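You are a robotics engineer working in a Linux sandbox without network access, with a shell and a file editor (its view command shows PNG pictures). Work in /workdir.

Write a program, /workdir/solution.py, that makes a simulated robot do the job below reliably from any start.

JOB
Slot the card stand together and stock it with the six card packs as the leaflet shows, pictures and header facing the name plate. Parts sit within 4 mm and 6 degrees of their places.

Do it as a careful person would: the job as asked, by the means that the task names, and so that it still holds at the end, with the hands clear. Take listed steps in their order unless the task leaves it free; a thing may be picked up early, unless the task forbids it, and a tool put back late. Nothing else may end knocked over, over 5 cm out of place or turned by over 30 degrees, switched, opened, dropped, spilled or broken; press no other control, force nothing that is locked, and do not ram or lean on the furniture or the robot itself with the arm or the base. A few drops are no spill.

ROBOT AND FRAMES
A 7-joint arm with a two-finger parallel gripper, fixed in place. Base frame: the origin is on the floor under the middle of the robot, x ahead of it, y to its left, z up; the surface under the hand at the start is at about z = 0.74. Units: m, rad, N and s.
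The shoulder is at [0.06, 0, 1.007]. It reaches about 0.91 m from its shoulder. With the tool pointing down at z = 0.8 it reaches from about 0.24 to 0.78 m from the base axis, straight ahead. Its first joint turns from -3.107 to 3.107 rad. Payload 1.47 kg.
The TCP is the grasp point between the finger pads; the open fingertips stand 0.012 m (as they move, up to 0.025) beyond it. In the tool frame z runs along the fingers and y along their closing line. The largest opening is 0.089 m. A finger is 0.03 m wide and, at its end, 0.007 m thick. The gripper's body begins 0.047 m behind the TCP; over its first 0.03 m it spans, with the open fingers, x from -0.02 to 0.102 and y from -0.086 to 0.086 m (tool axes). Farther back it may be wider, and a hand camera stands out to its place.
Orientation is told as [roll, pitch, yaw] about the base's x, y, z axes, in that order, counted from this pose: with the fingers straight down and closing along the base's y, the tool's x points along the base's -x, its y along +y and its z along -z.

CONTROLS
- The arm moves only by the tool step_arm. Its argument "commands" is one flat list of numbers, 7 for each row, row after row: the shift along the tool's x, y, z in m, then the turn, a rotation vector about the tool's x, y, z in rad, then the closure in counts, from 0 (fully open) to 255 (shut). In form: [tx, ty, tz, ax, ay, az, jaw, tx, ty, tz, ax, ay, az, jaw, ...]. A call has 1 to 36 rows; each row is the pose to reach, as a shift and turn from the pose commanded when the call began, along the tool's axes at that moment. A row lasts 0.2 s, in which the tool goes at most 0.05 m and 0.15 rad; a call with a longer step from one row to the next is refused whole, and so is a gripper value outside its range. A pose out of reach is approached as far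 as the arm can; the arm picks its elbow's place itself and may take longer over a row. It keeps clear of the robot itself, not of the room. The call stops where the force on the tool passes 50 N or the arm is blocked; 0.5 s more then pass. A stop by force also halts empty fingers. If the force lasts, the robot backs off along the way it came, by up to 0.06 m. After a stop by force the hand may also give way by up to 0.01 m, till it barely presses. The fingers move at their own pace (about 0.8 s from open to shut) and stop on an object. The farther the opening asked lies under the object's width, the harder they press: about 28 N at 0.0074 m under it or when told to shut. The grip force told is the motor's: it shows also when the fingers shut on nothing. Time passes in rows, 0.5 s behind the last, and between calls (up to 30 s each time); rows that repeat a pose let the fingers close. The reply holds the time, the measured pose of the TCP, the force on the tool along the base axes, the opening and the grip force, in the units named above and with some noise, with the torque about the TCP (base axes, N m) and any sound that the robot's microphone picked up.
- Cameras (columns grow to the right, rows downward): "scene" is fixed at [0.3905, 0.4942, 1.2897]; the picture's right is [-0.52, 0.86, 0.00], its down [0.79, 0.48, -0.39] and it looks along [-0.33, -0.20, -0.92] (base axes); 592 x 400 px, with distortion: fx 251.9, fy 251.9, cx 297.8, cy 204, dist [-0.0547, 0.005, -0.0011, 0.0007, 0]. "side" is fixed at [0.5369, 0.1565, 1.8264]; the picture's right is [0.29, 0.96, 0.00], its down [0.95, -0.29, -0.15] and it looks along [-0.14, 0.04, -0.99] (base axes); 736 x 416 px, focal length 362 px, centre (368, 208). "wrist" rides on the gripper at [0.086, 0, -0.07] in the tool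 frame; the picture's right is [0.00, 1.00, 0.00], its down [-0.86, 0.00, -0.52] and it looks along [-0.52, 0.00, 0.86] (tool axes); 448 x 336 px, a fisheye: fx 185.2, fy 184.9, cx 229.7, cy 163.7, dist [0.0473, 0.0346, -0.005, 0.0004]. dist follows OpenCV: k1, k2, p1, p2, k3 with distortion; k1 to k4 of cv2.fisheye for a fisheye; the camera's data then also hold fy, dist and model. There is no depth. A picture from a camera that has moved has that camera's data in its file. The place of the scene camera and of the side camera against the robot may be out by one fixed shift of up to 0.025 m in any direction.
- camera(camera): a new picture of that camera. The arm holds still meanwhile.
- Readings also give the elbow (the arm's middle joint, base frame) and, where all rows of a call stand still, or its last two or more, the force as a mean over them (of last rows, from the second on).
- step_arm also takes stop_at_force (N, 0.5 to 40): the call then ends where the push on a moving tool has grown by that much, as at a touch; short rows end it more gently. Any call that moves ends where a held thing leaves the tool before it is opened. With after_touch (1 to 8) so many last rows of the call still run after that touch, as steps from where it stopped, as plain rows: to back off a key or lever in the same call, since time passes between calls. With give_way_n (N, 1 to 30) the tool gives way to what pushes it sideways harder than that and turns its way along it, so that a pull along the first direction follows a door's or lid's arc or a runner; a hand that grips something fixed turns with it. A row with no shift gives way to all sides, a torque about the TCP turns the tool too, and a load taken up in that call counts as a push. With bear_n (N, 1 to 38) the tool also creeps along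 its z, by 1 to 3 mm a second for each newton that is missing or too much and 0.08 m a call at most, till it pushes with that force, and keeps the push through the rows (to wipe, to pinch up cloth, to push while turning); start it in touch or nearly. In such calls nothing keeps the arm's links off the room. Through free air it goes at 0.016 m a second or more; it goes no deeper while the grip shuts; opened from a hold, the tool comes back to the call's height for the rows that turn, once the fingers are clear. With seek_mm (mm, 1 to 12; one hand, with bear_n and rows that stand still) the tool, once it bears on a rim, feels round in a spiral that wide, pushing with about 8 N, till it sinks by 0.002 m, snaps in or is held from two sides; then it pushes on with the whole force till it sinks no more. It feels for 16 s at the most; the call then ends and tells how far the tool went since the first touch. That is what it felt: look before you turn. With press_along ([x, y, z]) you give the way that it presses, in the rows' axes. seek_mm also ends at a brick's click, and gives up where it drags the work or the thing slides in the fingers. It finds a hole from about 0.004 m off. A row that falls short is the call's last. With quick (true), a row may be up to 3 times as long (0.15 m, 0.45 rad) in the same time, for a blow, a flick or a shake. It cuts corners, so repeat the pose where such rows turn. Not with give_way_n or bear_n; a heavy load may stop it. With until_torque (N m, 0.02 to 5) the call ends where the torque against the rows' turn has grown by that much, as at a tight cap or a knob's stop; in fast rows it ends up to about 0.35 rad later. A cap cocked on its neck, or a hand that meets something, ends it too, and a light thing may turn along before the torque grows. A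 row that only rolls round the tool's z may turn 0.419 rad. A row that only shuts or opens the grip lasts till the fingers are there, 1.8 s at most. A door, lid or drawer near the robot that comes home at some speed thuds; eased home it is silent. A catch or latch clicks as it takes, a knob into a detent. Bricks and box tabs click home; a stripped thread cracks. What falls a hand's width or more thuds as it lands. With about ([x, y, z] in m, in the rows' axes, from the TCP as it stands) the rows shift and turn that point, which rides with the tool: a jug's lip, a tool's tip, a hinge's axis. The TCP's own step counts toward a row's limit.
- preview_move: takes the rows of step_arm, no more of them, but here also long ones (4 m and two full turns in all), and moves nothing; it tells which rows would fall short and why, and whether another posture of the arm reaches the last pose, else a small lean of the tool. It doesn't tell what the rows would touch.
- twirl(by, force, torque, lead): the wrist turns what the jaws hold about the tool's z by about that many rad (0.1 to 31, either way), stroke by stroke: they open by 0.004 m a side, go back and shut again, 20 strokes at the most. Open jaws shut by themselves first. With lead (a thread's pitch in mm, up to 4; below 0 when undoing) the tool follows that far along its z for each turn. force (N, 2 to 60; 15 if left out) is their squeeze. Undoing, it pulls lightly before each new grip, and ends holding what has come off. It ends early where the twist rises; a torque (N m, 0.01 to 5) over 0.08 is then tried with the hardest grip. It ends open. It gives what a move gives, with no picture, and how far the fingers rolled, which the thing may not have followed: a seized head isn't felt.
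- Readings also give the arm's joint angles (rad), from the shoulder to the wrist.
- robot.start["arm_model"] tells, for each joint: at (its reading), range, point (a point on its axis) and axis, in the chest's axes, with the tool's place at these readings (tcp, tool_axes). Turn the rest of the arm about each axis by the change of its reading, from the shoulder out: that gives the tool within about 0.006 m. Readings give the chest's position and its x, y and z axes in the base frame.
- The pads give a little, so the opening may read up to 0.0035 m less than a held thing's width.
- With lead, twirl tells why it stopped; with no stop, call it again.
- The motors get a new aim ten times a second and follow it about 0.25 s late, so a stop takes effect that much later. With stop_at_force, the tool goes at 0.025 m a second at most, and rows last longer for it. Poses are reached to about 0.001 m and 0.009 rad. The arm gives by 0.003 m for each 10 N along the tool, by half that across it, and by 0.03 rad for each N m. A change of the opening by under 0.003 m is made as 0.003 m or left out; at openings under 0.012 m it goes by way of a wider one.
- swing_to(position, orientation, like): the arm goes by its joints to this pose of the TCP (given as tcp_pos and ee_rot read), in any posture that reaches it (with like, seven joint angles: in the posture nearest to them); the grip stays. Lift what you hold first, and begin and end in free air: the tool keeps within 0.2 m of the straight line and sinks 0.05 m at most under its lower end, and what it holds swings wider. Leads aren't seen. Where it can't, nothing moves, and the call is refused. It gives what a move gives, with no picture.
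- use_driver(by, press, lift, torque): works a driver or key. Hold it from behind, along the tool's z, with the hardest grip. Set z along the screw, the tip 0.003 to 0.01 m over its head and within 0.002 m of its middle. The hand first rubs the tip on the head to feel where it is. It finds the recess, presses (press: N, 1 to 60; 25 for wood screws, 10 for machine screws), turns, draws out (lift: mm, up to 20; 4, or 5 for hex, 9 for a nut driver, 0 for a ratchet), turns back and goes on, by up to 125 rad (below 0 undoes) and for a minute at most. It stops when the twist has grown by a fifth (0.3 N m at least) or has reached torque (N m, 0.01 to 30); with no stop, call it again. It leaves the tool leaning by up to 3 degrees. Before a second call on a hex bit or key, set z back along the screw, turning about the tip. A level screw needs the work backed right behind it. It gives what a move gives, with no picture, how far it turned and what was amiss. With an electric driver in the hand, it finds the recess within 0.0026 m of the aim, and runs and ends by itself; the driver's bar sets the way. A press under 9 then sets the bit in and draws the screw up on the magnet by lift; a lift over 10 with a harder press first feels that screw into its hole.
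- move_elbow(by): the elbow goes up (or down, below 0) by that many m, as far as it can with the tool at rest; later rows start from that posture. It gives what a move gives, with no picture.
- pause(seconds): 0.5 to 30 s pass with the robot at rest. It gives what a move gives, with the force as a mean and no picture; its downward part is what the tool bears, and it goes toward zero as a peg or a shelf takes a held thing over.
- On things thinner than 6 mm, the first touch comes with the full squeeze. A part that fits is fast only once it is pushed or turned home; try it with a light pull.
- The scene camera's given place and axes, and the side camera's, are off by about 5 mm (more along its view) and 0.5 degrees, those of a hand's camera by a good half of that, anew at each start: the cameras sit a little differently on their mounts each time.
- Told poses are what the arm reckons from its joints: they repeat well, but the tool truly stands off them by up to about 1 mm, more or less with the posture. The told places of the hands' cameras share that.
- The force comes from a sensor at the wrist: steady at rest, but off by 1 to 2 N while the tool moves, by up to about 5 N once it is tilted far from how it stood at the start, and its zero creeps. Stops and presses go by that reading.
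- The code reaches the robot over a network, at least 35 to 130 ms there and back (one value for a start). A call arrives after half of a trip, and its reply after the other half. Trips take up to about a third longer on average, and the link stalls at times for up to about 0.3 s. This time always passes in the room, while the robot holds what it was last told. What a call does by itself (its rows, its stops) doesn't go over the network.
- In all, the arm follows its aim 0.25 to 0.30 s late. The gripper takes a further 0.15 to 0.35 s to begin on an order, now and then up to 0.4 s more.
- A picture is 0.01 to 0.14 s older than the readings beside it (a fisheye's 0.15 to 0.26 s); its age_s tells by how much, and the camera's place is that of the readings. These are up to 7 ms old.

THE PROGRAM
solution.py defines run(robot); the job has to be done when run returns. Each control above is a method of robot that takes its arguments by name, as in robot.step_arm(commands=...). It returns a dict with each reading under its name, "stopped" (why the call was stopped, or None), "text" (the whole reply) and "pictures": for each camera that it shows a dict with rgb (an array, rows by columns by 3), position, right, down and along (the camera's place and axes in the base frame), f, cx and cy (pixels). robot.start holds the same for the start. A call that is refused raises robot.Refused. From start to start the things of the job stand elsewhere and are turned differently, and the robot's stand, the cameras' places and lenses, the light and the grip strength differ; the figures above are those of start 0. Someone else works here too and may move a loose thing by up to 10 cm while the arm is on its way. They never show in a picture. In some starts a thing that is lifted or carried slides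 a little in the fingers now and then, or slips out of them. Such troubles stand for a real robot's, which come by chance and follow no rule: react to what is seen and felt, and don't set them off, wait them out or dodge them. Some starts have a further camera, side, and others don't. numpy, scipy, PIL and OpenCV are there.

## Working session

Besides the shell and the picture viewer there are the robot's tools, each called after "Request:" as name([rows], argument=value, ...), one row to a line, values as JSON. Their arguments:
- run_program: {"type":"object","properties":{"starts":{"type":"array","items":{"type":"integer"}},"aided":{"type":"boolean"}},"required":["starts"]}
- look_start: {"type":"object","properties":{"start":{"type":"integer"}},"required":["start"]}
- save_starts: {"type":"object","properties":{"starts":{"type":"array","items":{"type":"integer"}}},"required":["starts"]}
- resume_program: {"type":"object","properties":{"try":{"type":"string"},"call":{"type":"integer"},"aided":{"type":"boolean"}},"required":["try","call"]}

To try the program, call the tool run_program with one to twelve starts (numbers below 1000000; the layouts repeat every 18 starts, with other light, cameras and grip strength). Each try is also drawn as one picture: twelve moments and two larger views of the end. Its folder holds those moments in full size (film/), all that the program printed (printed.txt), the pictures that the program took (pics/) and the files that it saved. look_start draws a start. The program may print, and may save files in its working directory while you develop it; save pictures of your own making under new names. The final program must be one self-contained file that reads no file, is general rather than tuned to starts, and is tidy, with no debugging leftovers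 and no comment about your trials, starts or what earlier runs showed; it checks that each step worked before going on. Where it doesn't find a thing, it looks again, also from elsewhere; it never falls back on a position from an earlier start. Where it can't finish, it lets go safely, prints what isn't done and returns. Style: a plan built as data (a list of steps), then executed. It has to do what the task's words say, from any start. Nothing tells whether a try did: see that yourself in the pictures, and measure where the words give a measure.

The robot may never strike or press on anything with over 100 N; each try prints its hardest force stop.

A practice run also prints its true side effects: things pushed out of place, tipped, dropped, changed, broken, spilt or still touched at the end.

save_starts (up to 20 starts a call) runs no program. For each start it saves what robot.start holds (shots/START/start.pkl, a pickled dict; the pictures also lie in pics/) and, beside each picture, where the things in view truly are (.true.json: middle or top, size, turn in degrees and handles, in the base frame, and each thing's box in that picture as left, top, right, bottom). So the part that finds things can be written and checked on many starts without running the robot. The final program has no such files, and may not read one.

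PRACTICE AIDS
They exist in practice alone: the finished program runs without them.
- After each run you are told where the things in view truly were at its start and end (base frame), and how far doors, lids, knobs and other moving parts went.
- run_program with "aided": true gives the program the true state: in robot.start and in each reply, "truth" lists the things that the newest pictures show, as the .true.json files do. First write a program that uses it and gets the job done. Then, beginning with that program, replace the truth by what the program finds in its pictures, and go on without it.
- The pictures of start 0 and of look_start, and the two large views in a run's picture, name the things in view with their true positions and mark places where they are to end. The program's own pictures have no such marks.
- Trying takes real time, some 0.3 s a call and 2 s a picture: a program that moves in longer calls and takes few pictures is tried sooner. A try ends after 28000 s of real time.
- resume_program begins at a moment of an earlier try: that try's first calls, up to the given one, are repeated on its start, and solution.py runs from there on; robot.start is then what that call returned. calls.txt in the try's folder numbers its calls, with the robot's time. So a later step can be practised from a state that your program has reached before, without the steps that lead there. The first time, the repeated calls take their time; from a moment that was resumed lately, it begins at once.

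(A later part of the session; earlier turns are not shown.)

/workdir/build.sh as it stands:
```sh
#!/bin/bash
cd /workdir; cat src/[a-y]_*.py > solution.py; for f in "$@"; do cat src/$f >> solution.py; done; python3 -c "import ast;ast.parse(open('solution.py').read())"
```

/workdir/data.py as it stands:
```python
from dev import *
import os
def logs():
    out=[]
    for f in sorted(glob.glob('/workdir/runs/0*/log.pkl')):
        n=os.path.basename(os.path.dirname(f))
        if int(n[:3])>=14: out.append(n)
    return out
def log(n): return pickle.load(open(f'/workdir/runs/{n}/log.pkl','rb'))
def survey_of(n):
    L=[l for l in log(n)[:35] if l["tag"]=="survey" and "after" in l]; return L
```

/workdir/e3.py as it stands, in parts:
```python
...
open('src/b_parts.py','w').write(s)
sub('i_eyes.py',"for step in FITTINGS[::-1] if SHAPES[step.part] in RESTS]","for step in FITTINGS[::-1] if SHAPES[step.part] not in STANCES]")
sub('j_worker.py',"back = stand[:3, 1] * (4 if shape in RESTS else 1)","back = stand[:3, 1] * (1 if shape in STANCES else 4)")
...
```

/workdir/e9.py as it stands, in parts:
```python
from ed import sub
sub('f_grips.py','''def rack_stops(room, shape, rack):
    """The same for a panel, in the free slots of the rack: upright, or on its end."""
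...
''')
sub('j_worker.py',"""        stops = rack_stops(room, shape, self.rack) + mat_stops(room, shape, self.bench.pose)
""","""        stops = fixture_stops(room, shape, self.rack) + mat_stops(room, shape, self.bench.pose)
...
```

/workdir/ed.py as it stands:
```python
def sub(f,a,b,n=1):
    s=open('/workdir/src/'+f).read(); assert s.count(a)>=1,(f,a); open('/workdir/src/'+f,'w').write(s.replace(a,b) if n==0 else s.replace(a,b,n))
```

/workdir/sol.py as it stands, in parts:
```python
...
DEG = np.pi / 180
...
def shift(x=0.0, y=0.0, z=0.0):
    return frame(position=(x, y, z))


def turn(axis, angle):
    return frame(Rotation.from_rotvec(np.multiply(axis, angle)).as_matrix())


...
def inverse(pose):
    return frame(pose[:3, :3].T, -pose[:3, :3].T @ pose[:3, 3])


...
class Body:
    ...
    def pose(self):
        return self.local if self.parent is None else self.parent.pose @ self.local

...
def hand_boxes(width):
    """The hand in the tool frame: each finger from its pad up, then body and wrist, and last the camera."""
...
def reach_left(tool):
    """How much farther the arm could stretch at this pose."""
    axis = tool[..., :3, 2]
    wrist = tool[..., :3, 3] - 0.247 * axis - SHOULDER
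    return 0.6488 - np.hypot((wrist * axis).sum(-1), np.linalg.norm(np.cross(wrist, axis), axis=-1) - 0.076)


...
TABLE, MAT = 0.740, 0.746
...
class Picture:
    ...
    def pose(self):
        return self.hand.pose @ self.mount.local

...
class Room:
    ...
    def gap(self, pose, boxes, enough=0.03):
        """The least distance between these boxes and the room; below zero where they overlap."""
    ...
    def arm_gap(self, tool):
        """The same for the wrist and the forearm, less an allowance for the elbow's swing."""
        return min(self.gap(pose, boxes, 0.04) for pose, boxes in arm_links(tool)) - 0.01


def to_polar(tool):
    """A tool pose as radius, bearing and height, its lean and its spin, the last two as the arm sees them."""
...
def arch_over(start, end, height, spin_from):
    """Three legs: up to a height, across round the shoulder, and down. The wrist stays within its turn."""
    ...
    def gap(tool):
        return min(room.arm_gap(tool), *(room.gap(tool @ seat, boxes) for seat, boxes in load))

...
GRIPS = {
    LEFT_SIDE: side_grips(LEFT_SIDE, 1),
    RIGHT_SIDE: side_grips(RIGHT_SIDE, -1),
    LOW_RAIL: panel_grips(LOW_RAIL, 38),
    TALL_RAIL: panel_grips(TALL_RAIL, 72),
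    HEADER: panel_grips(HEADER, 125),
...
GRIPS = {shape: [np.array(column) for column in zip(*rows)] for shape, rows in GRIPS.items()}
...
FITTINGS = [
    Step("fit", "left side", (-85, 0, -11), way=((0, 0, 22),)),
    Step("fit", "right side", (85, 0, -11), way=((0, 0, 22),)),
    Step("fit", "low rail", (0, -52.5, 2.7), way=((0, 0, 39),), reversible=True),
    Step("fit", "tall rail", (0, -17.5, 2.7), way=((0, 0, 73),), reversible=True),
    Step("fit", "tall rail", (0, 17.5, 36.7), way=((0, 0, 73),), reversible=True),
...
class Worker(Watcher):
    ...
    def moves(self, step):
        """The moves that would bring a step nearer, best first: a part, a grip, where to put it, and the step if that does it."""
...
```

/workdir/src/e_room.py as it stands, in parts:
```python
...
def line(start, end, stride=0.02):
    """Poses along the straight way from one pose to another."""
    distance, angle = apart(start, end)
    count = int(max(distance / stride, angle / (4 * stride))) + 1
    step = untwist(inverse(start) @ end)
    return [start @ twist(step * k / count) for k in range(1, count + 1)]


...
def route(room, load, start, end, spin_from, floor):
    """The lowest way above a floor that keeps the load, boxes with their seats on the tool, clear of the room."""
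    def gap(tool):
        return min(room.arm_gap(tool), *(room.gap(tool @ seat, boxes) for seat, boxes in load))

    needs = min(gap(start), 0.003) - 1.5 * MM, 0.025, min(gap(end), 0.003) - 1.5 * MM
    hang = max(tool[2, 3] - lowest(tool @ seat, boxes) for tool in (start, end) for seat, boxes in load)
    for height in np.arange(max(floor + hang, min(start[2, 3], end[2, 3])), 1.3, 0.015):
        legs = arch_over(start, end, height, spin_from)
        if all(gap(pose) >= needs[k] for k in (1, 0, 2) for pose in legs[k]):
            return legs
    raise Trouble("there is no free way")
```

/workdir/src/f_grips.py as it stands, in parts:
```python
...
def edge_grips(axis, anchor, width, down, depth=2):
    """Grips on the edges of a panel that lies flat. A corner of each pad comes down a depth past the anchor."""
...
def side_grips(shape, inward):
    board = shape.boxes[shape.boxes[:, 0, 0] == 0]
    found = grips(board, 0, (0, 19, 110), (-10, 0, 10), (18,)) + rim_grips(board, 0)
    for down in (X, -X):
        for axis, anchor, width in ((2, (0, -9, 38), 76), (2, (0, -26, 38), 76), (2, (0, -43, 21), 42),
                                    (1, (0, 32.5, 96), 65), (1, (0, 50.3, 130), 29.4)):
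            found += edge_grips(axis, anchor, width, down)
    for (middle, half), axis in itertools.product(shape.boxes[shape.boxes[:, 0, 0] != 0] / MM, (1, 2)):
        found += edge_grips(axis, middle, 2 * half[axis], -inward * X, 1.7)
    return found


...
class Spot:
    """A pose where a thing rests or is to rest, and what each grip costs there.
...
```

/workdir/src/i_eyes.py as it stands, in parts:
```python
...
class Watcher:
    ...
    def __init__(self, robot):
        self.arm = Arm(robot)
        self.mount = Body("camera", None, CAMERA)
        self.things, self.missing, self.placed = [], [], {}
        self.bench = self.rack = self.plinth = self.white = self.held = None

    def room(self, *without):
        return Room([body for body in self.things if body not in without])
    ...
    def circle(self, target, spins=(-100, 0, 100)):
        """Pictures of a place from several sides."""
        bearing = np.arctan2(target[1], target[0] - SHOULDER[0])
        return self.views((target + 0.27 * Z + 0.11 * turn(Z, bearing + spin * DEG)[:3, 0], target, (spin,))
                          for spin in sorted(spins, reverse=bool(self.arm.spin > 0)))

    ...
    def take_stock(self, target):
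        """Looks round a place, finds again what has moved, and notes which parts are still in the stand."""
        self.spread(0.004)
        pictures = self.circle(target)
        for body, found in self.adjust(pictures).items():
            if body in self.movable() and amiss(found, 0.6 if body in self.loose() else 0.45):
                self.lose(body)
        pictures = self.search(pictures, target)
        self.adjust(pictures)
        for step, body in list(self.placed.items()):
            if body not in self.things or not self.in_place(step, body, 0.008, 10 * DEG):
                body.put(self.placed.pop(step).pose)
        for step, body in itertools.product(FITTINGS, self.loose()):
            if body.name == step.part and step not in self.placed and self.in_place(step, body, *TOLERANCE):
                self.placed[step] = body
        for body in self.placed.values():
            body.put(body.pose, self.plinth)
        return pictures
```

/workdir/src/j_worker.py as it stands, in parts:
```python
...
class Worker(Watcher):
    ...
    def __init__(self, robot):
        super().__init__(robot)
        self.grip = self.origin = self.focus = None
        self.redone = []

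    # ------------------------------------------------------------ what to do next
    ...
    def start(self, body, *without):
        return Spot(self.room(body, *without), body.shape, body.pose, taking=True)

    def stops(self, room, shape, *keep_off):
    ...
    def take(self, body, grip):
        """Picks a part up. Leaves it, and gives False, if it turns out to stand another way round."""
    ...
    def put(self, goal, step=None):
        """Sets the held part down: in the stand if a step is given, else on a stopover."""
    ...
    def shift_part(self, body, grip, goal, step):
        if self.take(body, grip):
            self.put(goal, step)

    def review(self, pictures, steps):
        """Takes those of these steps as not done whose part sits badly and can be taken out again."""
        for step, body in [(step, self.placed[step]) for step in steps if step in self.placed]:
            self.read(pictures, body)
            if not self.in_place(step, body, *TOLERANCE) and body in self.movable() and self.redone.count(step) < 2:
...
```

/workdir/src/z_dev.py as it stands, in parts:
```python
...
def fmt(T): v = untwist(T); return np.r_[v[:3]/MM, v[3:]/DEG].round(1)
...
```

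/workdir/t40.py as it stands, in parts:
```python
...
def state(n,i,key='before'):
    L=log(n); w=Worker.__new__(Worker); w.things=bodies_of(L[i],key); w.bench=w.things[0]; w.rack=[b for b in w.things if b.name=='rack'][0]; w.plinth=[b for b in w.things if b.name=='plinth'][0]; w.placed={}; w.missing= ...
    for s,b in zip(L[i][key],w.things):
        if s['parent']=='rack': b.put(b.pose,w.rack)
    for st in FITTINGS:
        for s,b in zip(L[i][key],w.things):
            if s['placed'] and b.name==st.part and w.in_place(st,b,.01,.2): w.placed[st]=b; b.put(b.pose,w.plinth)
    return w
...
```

View /workdir/v/s.png

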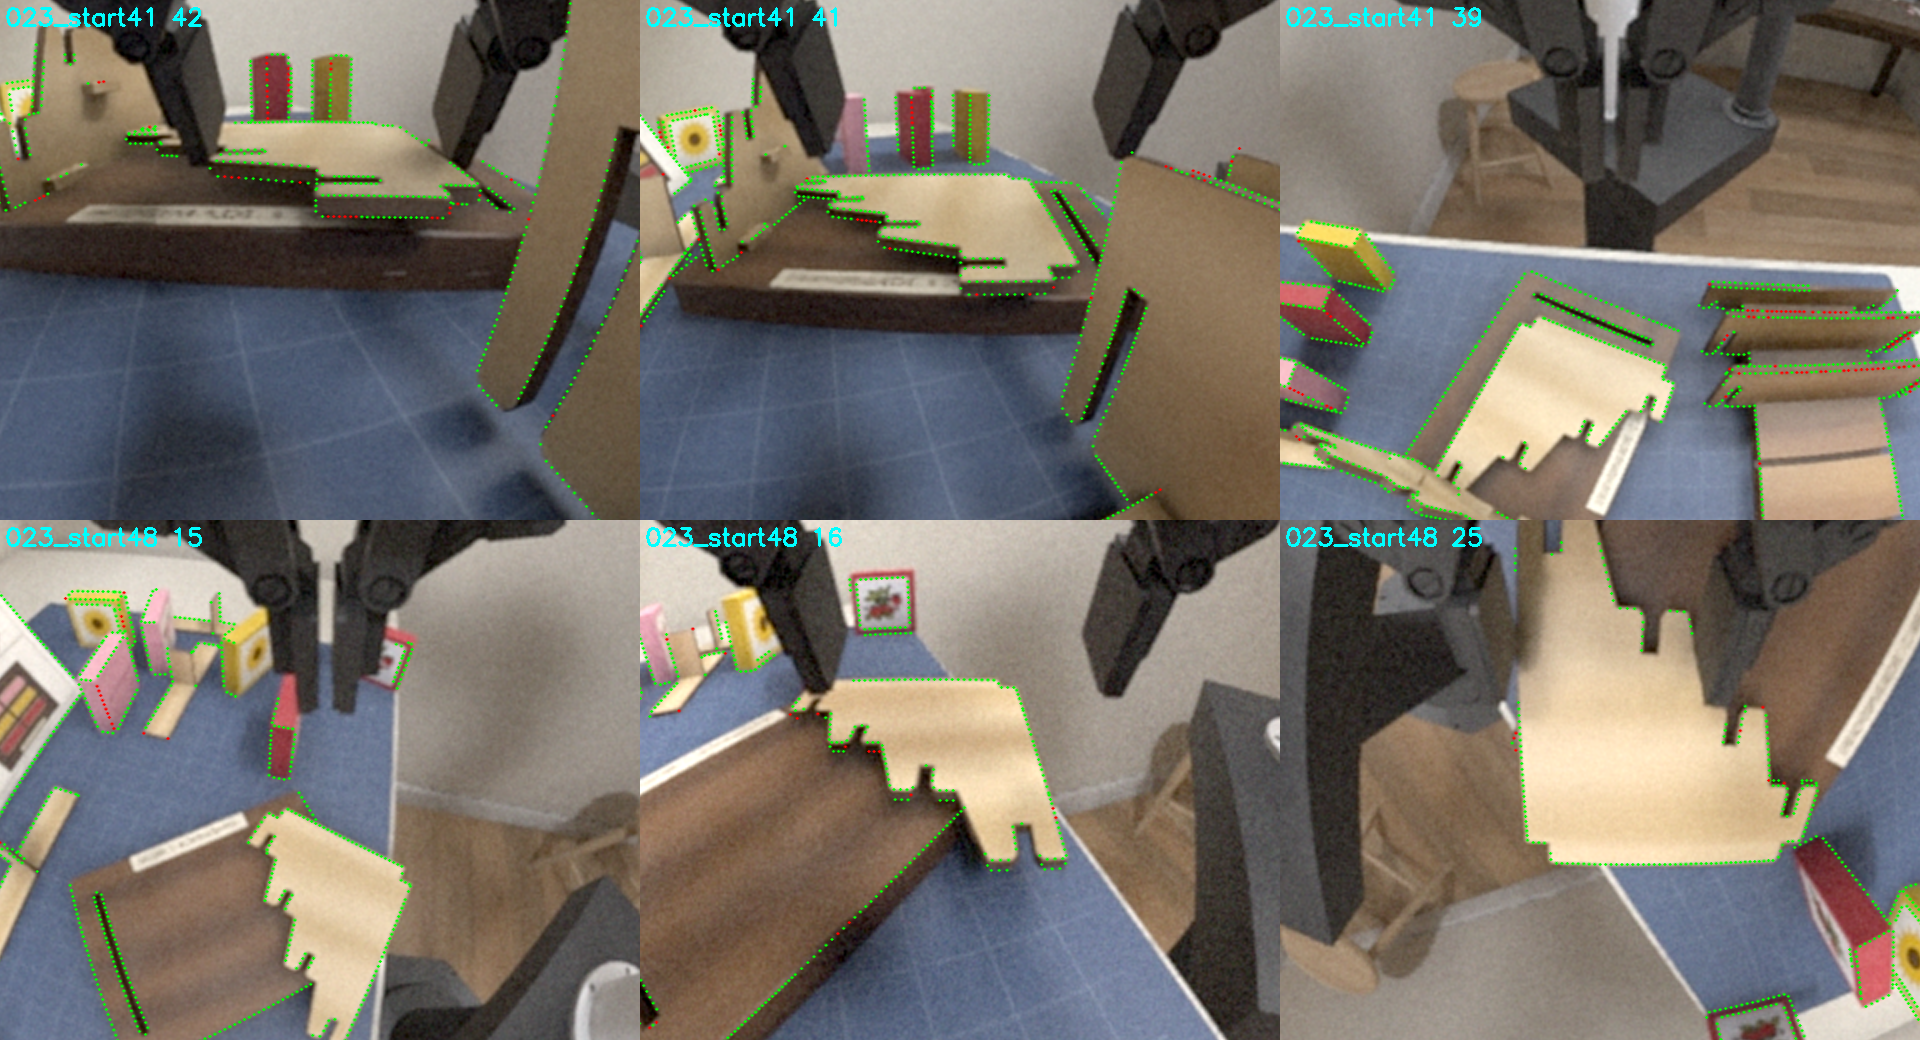

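```bash
cd /workdir && cat t40.py; cat > t48.py <<'E'
from t40 import *
w=state('023_start41',41,'after')
step=FITTINGS[1]
body,grip,goal,_=next(filter(None,w.moves(step)))
print(fmt(goal.pose),GRIPS[body.shape][1][grip])
room=w.room(body); seat=inverse(GRIPS[body.shape][0][grip])
s=shift(z=.018)@body.pose@inverse(seat); e=shift(*goal.way[0])@goal.tools[grip]
load=[(np.eye(4),hand_boxes(.075)),(seat,body.shape.boxes)]
print(to_polar(s),to_polar(e),reach_left(s),reach_left(e))
for h in (.95,1.05,1.15):
    legs=arch_over(s,e,h,to_polar(s)[5])
    for leg in legs: print(h,[ (round(room.arm_gap(t)*1e3),*(round(room.gap(t@a,b)*1e3) for a,b in load)) for t in leg[:30]])
E
python3 t48.py | cut -c1-420
```

```text
from data import *
def state(n,i,key='before'):
    L=log(n); w=Worker.__new__(Worker); w.things=bodies_of(L[i],key); w.bench=w.things[0]; w.rack=[b for b in w.things if b.name=='rack'][0]; w.plinth=[b for b in w.things if b.name=='plinth'][0]; w.placed={}; w.missing=[]; w.held=None
    for s,b in zip(L[i][key],w.things):
        if s['parent']=='rack': b.put(b.pose,w.rack)
    for st in FITTINGS:
        for s,b in zip(L[i][key],w.things):
            if s['placed'] and b.name==st.part and w.in_place(st,b,.01,.2): w.placed[st]=b; b.put(b.pose,w.plinth)
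    return w
if __name__=='__main__':
  for n,i in (('021_start28',19),):
    w=state(n,i); st=next(s for s in FITTINGS if s not in w.placed); print(st.part)
    for b in w.things:
        if b.name==st.part and b not in w.placed.values():
            sp=w.start(b); G=w.goals(st,sp.room); c,g,goal=best_grip(sp,G); print(c,g)
            for g in range(0,28):
                print(g,GRIPS[b.shape][2][g].round(1),sp.guess[g].round(1),round(sp.tightness(g),1),[(x.guess[g].round(1),round(x.tightness(g),1)) for x in G]) if g in(12,13,14,15) else 0
[ 210.87  553.58  817.    -41.85  100.77 -100.77] 0.076
[ 0.453  0.868  0.812 -0.566  0.239  1.171] [ 0.537  1.262  0.862 -0.439 -0.854 -0.475] 0.19343178217431206 0.3357606825964441
0.95 [(30, 24, 1), (30, 30, 1), (30, 30, -3), (30, 30, 1), (30, 30, 1), (30, 30, 1), (30, 30, 1), (30, 30, 3), (30, 30, 16), (30, 30, 30)]
0.95 [(30, 30, 30), (30, 30, 30), (30, 30, 30), (30, 30, 30), (30, 30, 30), (30, 30, 30), (30, 30, 30), (30, 30, 30), (30, 30, 30), (30, 30, 30), (30, 30, 30), (30, 30, 30), (30, 30, 30), (30, 30, 30), (30, 30, 30), (30, 30, 30), (30, 30, 30), (30, 30, 30), (30, 30, 30), (30, 30, 30), (30, 30, 30), (30, 30, 30), (30, 30, 30), (30, 30, 30), (30, 30, 30), (30, 30, 30), (30, 30, 30), (30, 30, 30), (30, 30, 30), (30, 30,
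0.95 [(30, 30, 30), (30, 30, 30), (30, 30, 30), (30, 30, 30), (30, 30, 25), (30, 30, 10)]
1.05 [(30, 25, 1), (30, 30, 1), (30, 30, -4), (30, 30, 1), (30, 30, 1), (30, 30, 1), (30, 30, 1), (30, 30, 11), (30, 30, 26), (30, 30, 30), (30, 30, 30), (30, 30, 30), (30, 30, 30), (30, 30, 30), (30, 30, 30), (30, 30, 30)]
1.05 [(30, 30, 30), (30, 30, 30), (30, 30, 30), (30, 30, 30), (30, 30, 30), (30, 30, 30), (30, 30, 30), (30, 30, 30), (30, 30, 30), (30, 30, 30), (30, 30, 30), (30, 30, 30), (30, 30, 30), (30, 30, 30), (30, 30, 30), (30, 30, 30), (30, 30, 30), (30, 30, 30), (30, 30, 30), (30, 30, 30), (30, 30, 30), (30, 30, 30), (30, 30, 30), (30, 30, 30), (30, 30, 30), (30, 30, 30), (30, 30, 30), (30, 30, 30), (30, 30, 30), (30, 30,
1.05 [(30, 30, 30), (30, 30, 30), (30, 30, 30), (30, 30, 30), (30, 30, 30), (30, 30, 30), (30, 30, 30), (30, 30, 30), (30, 30, 30), (30, 30, 30), (30, 30, 30), (30, 30, 24), (30, 30, 10)]
1.15 [(30, 25, 1), (30, 30, 1), (30, 30, -5), (30, 30, 1), (30, 30, 1), (30, 30, 1), (30, 30, 1), (30, 30, 10), (30, 30, 25), (30, 30, 30), (30, 30, 30), (30, 30, 30), (30, 30, 30), (30, 30, 30), (30, 30, 30), (30, 30, 30), (30, 30, 30), (30, 30, 30), (30, 30, 30), (30, 30, 30), (30, 30, 30), (30, 30, 30), (30, 30, 30)]
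1.15 [(30, 30, 30), (30, 30, 30), (30, 30, 30), (30, 30, 30), (30, 30, 30), (30, 30, 30), (30, 30, 30), (30, 30, 30), (30, 30, 30), (30, 30, 30), (30, 30, 30), (30, 30, 30), (30, 30, 30), (30, 30, 30), (30, 30, 30), (30, 30, 30), (30, 30, 30), (30, 30, 30), (30, 30, 30), (30, 30, 30), (30, 30, 30), (30, 30, 30), (30, 30, 30), (30, 30, 30), (30, 30, 30), (30, 30, 30), (30, 30, 30), (30, 30, 30), (30, 30, 30), (30, 30,
1.15 [(30, 30, 30), (30, 30, 30), (30, 30, 30), (30, 30, 30), (30, 30, 30), (30, 30, 30), (30, 30, 30), (30, 30, 30), (30, 30, 30), (30, 30, 30), (30, 30, 30), (30, 30, 30), (30, 30, 30), (30, 30, 30), (30, 30, 30), (30, 30, 30), (30, 30, 30), (30, 30, 30), (30, 30, 24), (30, 30, 10)]
```

```bash
cd /workdir && cat > e.py <<'E'
from ed import sub
sub('f_grips.py','''    for down in (X, -X):
        for axis, anchor, width in ((2, (0, -9, 38), 76), (2, (0, -26, 38), 76), (2, (0, -43, 21), 42),
                                    (1, (0, 32.5, 96), 65), (1, (0, 50.3, 130), 29.4)):
            found += edge_grips(axis, anchor, width, down)
''','''    for (y, height), down in itertools.product(((-9, 76), (-26, 76), (-43, 42)), (X, -X)):
        found += edge_grips(2, (0, y, height / 2), height, down)
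''')
sub('e_room.py','''    """The lowest way above a floor that keeps the load, boxes with their seats on the tool, clear of the room."""
''','''    """The lowest way above a floor that keeps the load, boxes with their seats on the tool, clear of the room.

    It begins with a step aside if something hangs over the start.
    """
''')
sub('e_room.py','''    for height in np.arange(max(floor + hang, min(start[2, 3], end[2, 3])), 1.3, 0.015):
        legs = arch_over(start, end, height, spin_from)
        if all(gap(pose) >= needs[k] for k in (1, 0, 2) for pose in legs[k]):
            return legs
''','''    heights = np.arange(max(floor + hang, min(start[2, 3], end[2, 3])), 1.3, 0.015)
    for aside in [0 * X, *(far * turn(Z, k * 45 * DEG)[:3, 0] for far in (0.012, 0.03) for k in range(8))]:
        first = line(start, shift(*aside) @ start, 0.006)
        for height in heights if all(gap(pose) >= needs[0] for pose in first) else ():
            legs = arch_over(first[-1], end, height, spin_from)
            if all(gap(pose) >= needs[k] for k in (0, 1, 2) for pose in legs[k]):
                return first + legs[0], legs[1], legs[2]
''')
sub('j_worker.py','''        self.redone = []
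''','''        self.redone, self.failed = [], []
''')
sub('j_worker.py','''        return Spot(self.room(body, *without), body.shape, body.pose, taking=True)
''','''        """Where a part rests, as a spot to take it from. Grips that have failed on it cost more."""
        spot, widths = Spot(self.room(body, *without), body.shape, body.pose, taking=True), GRIPS[body.shape][1]
        for grip in (grip for other, grip in self.failed if other is body):
            spot.guess += 0.7 * (widths == widths[grip]) + 1.5 * (np.arange(len(widths)) == grip)
        return spot
''')
sub('j_worker.py','''        if self.take(body, grip):
            self.put(goal, step)
''','''        try:
            if self.take(body, grip):
                self.put(goal, step)
        except Trouble:
            self.failed += [(body, grip)] if self.held else []
            raise
''')
E
python3 e.py; sed -i 's/w.missing=\[\]; w.held=None/w.missing=[]; w.held=None; w.failed=[]/' t40.py
cat >> t48.py <<'E'
import time; t=time.time()
print([len(l) for l in route(room,load,s,e,to_polar(s)[5],MAT+.085)],time.time()-t)
E
python3 t48.py | tail -1; cat t43.py; cat t34.py
```

```text
[13, 33, 6] 0.5110030174255371
from t40 import *
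from t34 import solve
from collections import Counter
def why(sp,g):
    tool,width=sp.tools[g],GRIPS[sp.shape][1][g]
    if not np.isfinite(sp.guess[g]): return 'strain'
    if sp.itself.gap(tool,hand_boxes(opening(width,True)))<.0015: return 'self'
    hand=hand_boxes(opening(width) if sp.taking else max(width,opening(.005,True)))
    for pose in [tool,*(tool@shift(z=-b) for b in (.012,.025,.045)),*(shift(*w)@tool for w in sp.way)]:
        for o in sp.room.bodies:
            if Room([o]).gap(pose,hand,.008)<(.0015 if sp.taking else .0004): return o.name
    return 'ok' if np.isfinite(sp.cost(g)) else 'arm'
if __name__=='__main__':
  for n,i in eval(sys.argv[1]):
    w=state(n,i,'after'); st=next(s for s in FITTINGS if s not in w.placed)
    b=[b for b in w.things if b.name==st.part and b.parent is None][0]; sp=w.start(b); W=GRIPS[b.shape][1]
    print(n,st.part,'tilt',np.arccos(abs(b.pose[2,:3]).max())/DEG)
    for width in np.unique(W): print('  w',round(width*1000),dict(Counter(why(sp,g) for g in np.flatnonzero(W==width))))
    print(solve(w,st))
# planner dry run for dropped parts
from t3 import world
from dev import *
import time
print({k:len(v[0]) for k,v in zip('l r low tall head shelf pack'.split(),GRIPS.values())})
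def setup(i,upto):
    w=Worker.__new__(Worker); w.things,_=world(i); w.bench,_,w.rack=w.things[:3]; w.plinth=[b for b in w.things if b.name=='plinth'][0]; w.placed={}
    for st in FITTINGS[:upto]:
        b=[b for b in w.things if b.name==st.part and b not in w.placed.values()][0]; b.put(w.place(st),w.plinth); w.placed[st]=b
    return w
def solve(w,st):
    out=[]
    for hop in range(5):
        m=next(filter(None,w.moves(st)),None)
        if m is None: return out+['FAIL']
        b,g,goal,fin=m; L=lambda T:int(lean_of(T)/DEG+.5)
        out.append(f"{b.name[:3]} w{GRIPS[b.shape][1][g]*1000:.0f} {L(b.pose@GRIPS[b.shape][0][g])}>{L(goal.tools[g])}")
        b.put(goal.pose)
        if fin: return out
    return out+['LOOP']
if __name__=='__main__':
  rng=np.random.default_rng(int(sys.argv[1]))
  for k in eval(sys.argv[2]):
    i=rng.integers(18); w=setup(i,k); st=FITTINGS[k]; b=[b for b in w.things if b.name==st.part and b not in w.placed.values()][0]
    room=w.room(b)
    for _ in range(1000):
        t=rng.random(); c=t*w.plinth.pose[:3,3]+(1-t)*b.pose[:3,3]+rng.normal(size=3)*.06
        lie=LIES[b.shape][rng.integers(1,3)]
        if b.shape is SHELF and rng.random()<.5: lie=turn(Y,147*DEG)
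        T=flat(c[0],c[1],0,rng.random()*7)@lie@shift(*-b.shape.boxes[:,0].mean(0)); T=shift(z=MAT-lowest(T,b.shape.boxes))@T
        if room.gap(shift(z=.003)@T,b.shape.boxes)>.002 and np.abs((inverse(w.bench.pose)@T)[:2,3]/(.39,.28)).max()<.9: break
    b.put(T); t=time.time(); print(i,st.part,fmt(inverse(w.bench.pose)@T)[:3].round(),(lie[2,:3]).round(1),solve(w,st),f'{time.time()-t:.0f}s',flush=True)
```

```bash
cd /workdir && cat > e.py <<'E'
from ed import sub
sub('i_eyes.py','''        self.bench = self.rack = self.plinth = self.white = self.held = None
''','''        self.bench = self.rack = self.plinth = self.white = self.held = None
        self.rounds = itertools.cycle(((-100, 0, 100), (-70, 30, 130), (-130, -30, 70)))
''')
sub('i_eyes.py','''        pictures = self.circle(target)
        for body, found''','''        pictures = self.circle(target, next(self.rounds))
        for body, found''')
E
python3 e.py; ./build.sh z_dev.py
```

```text
(no output)
```

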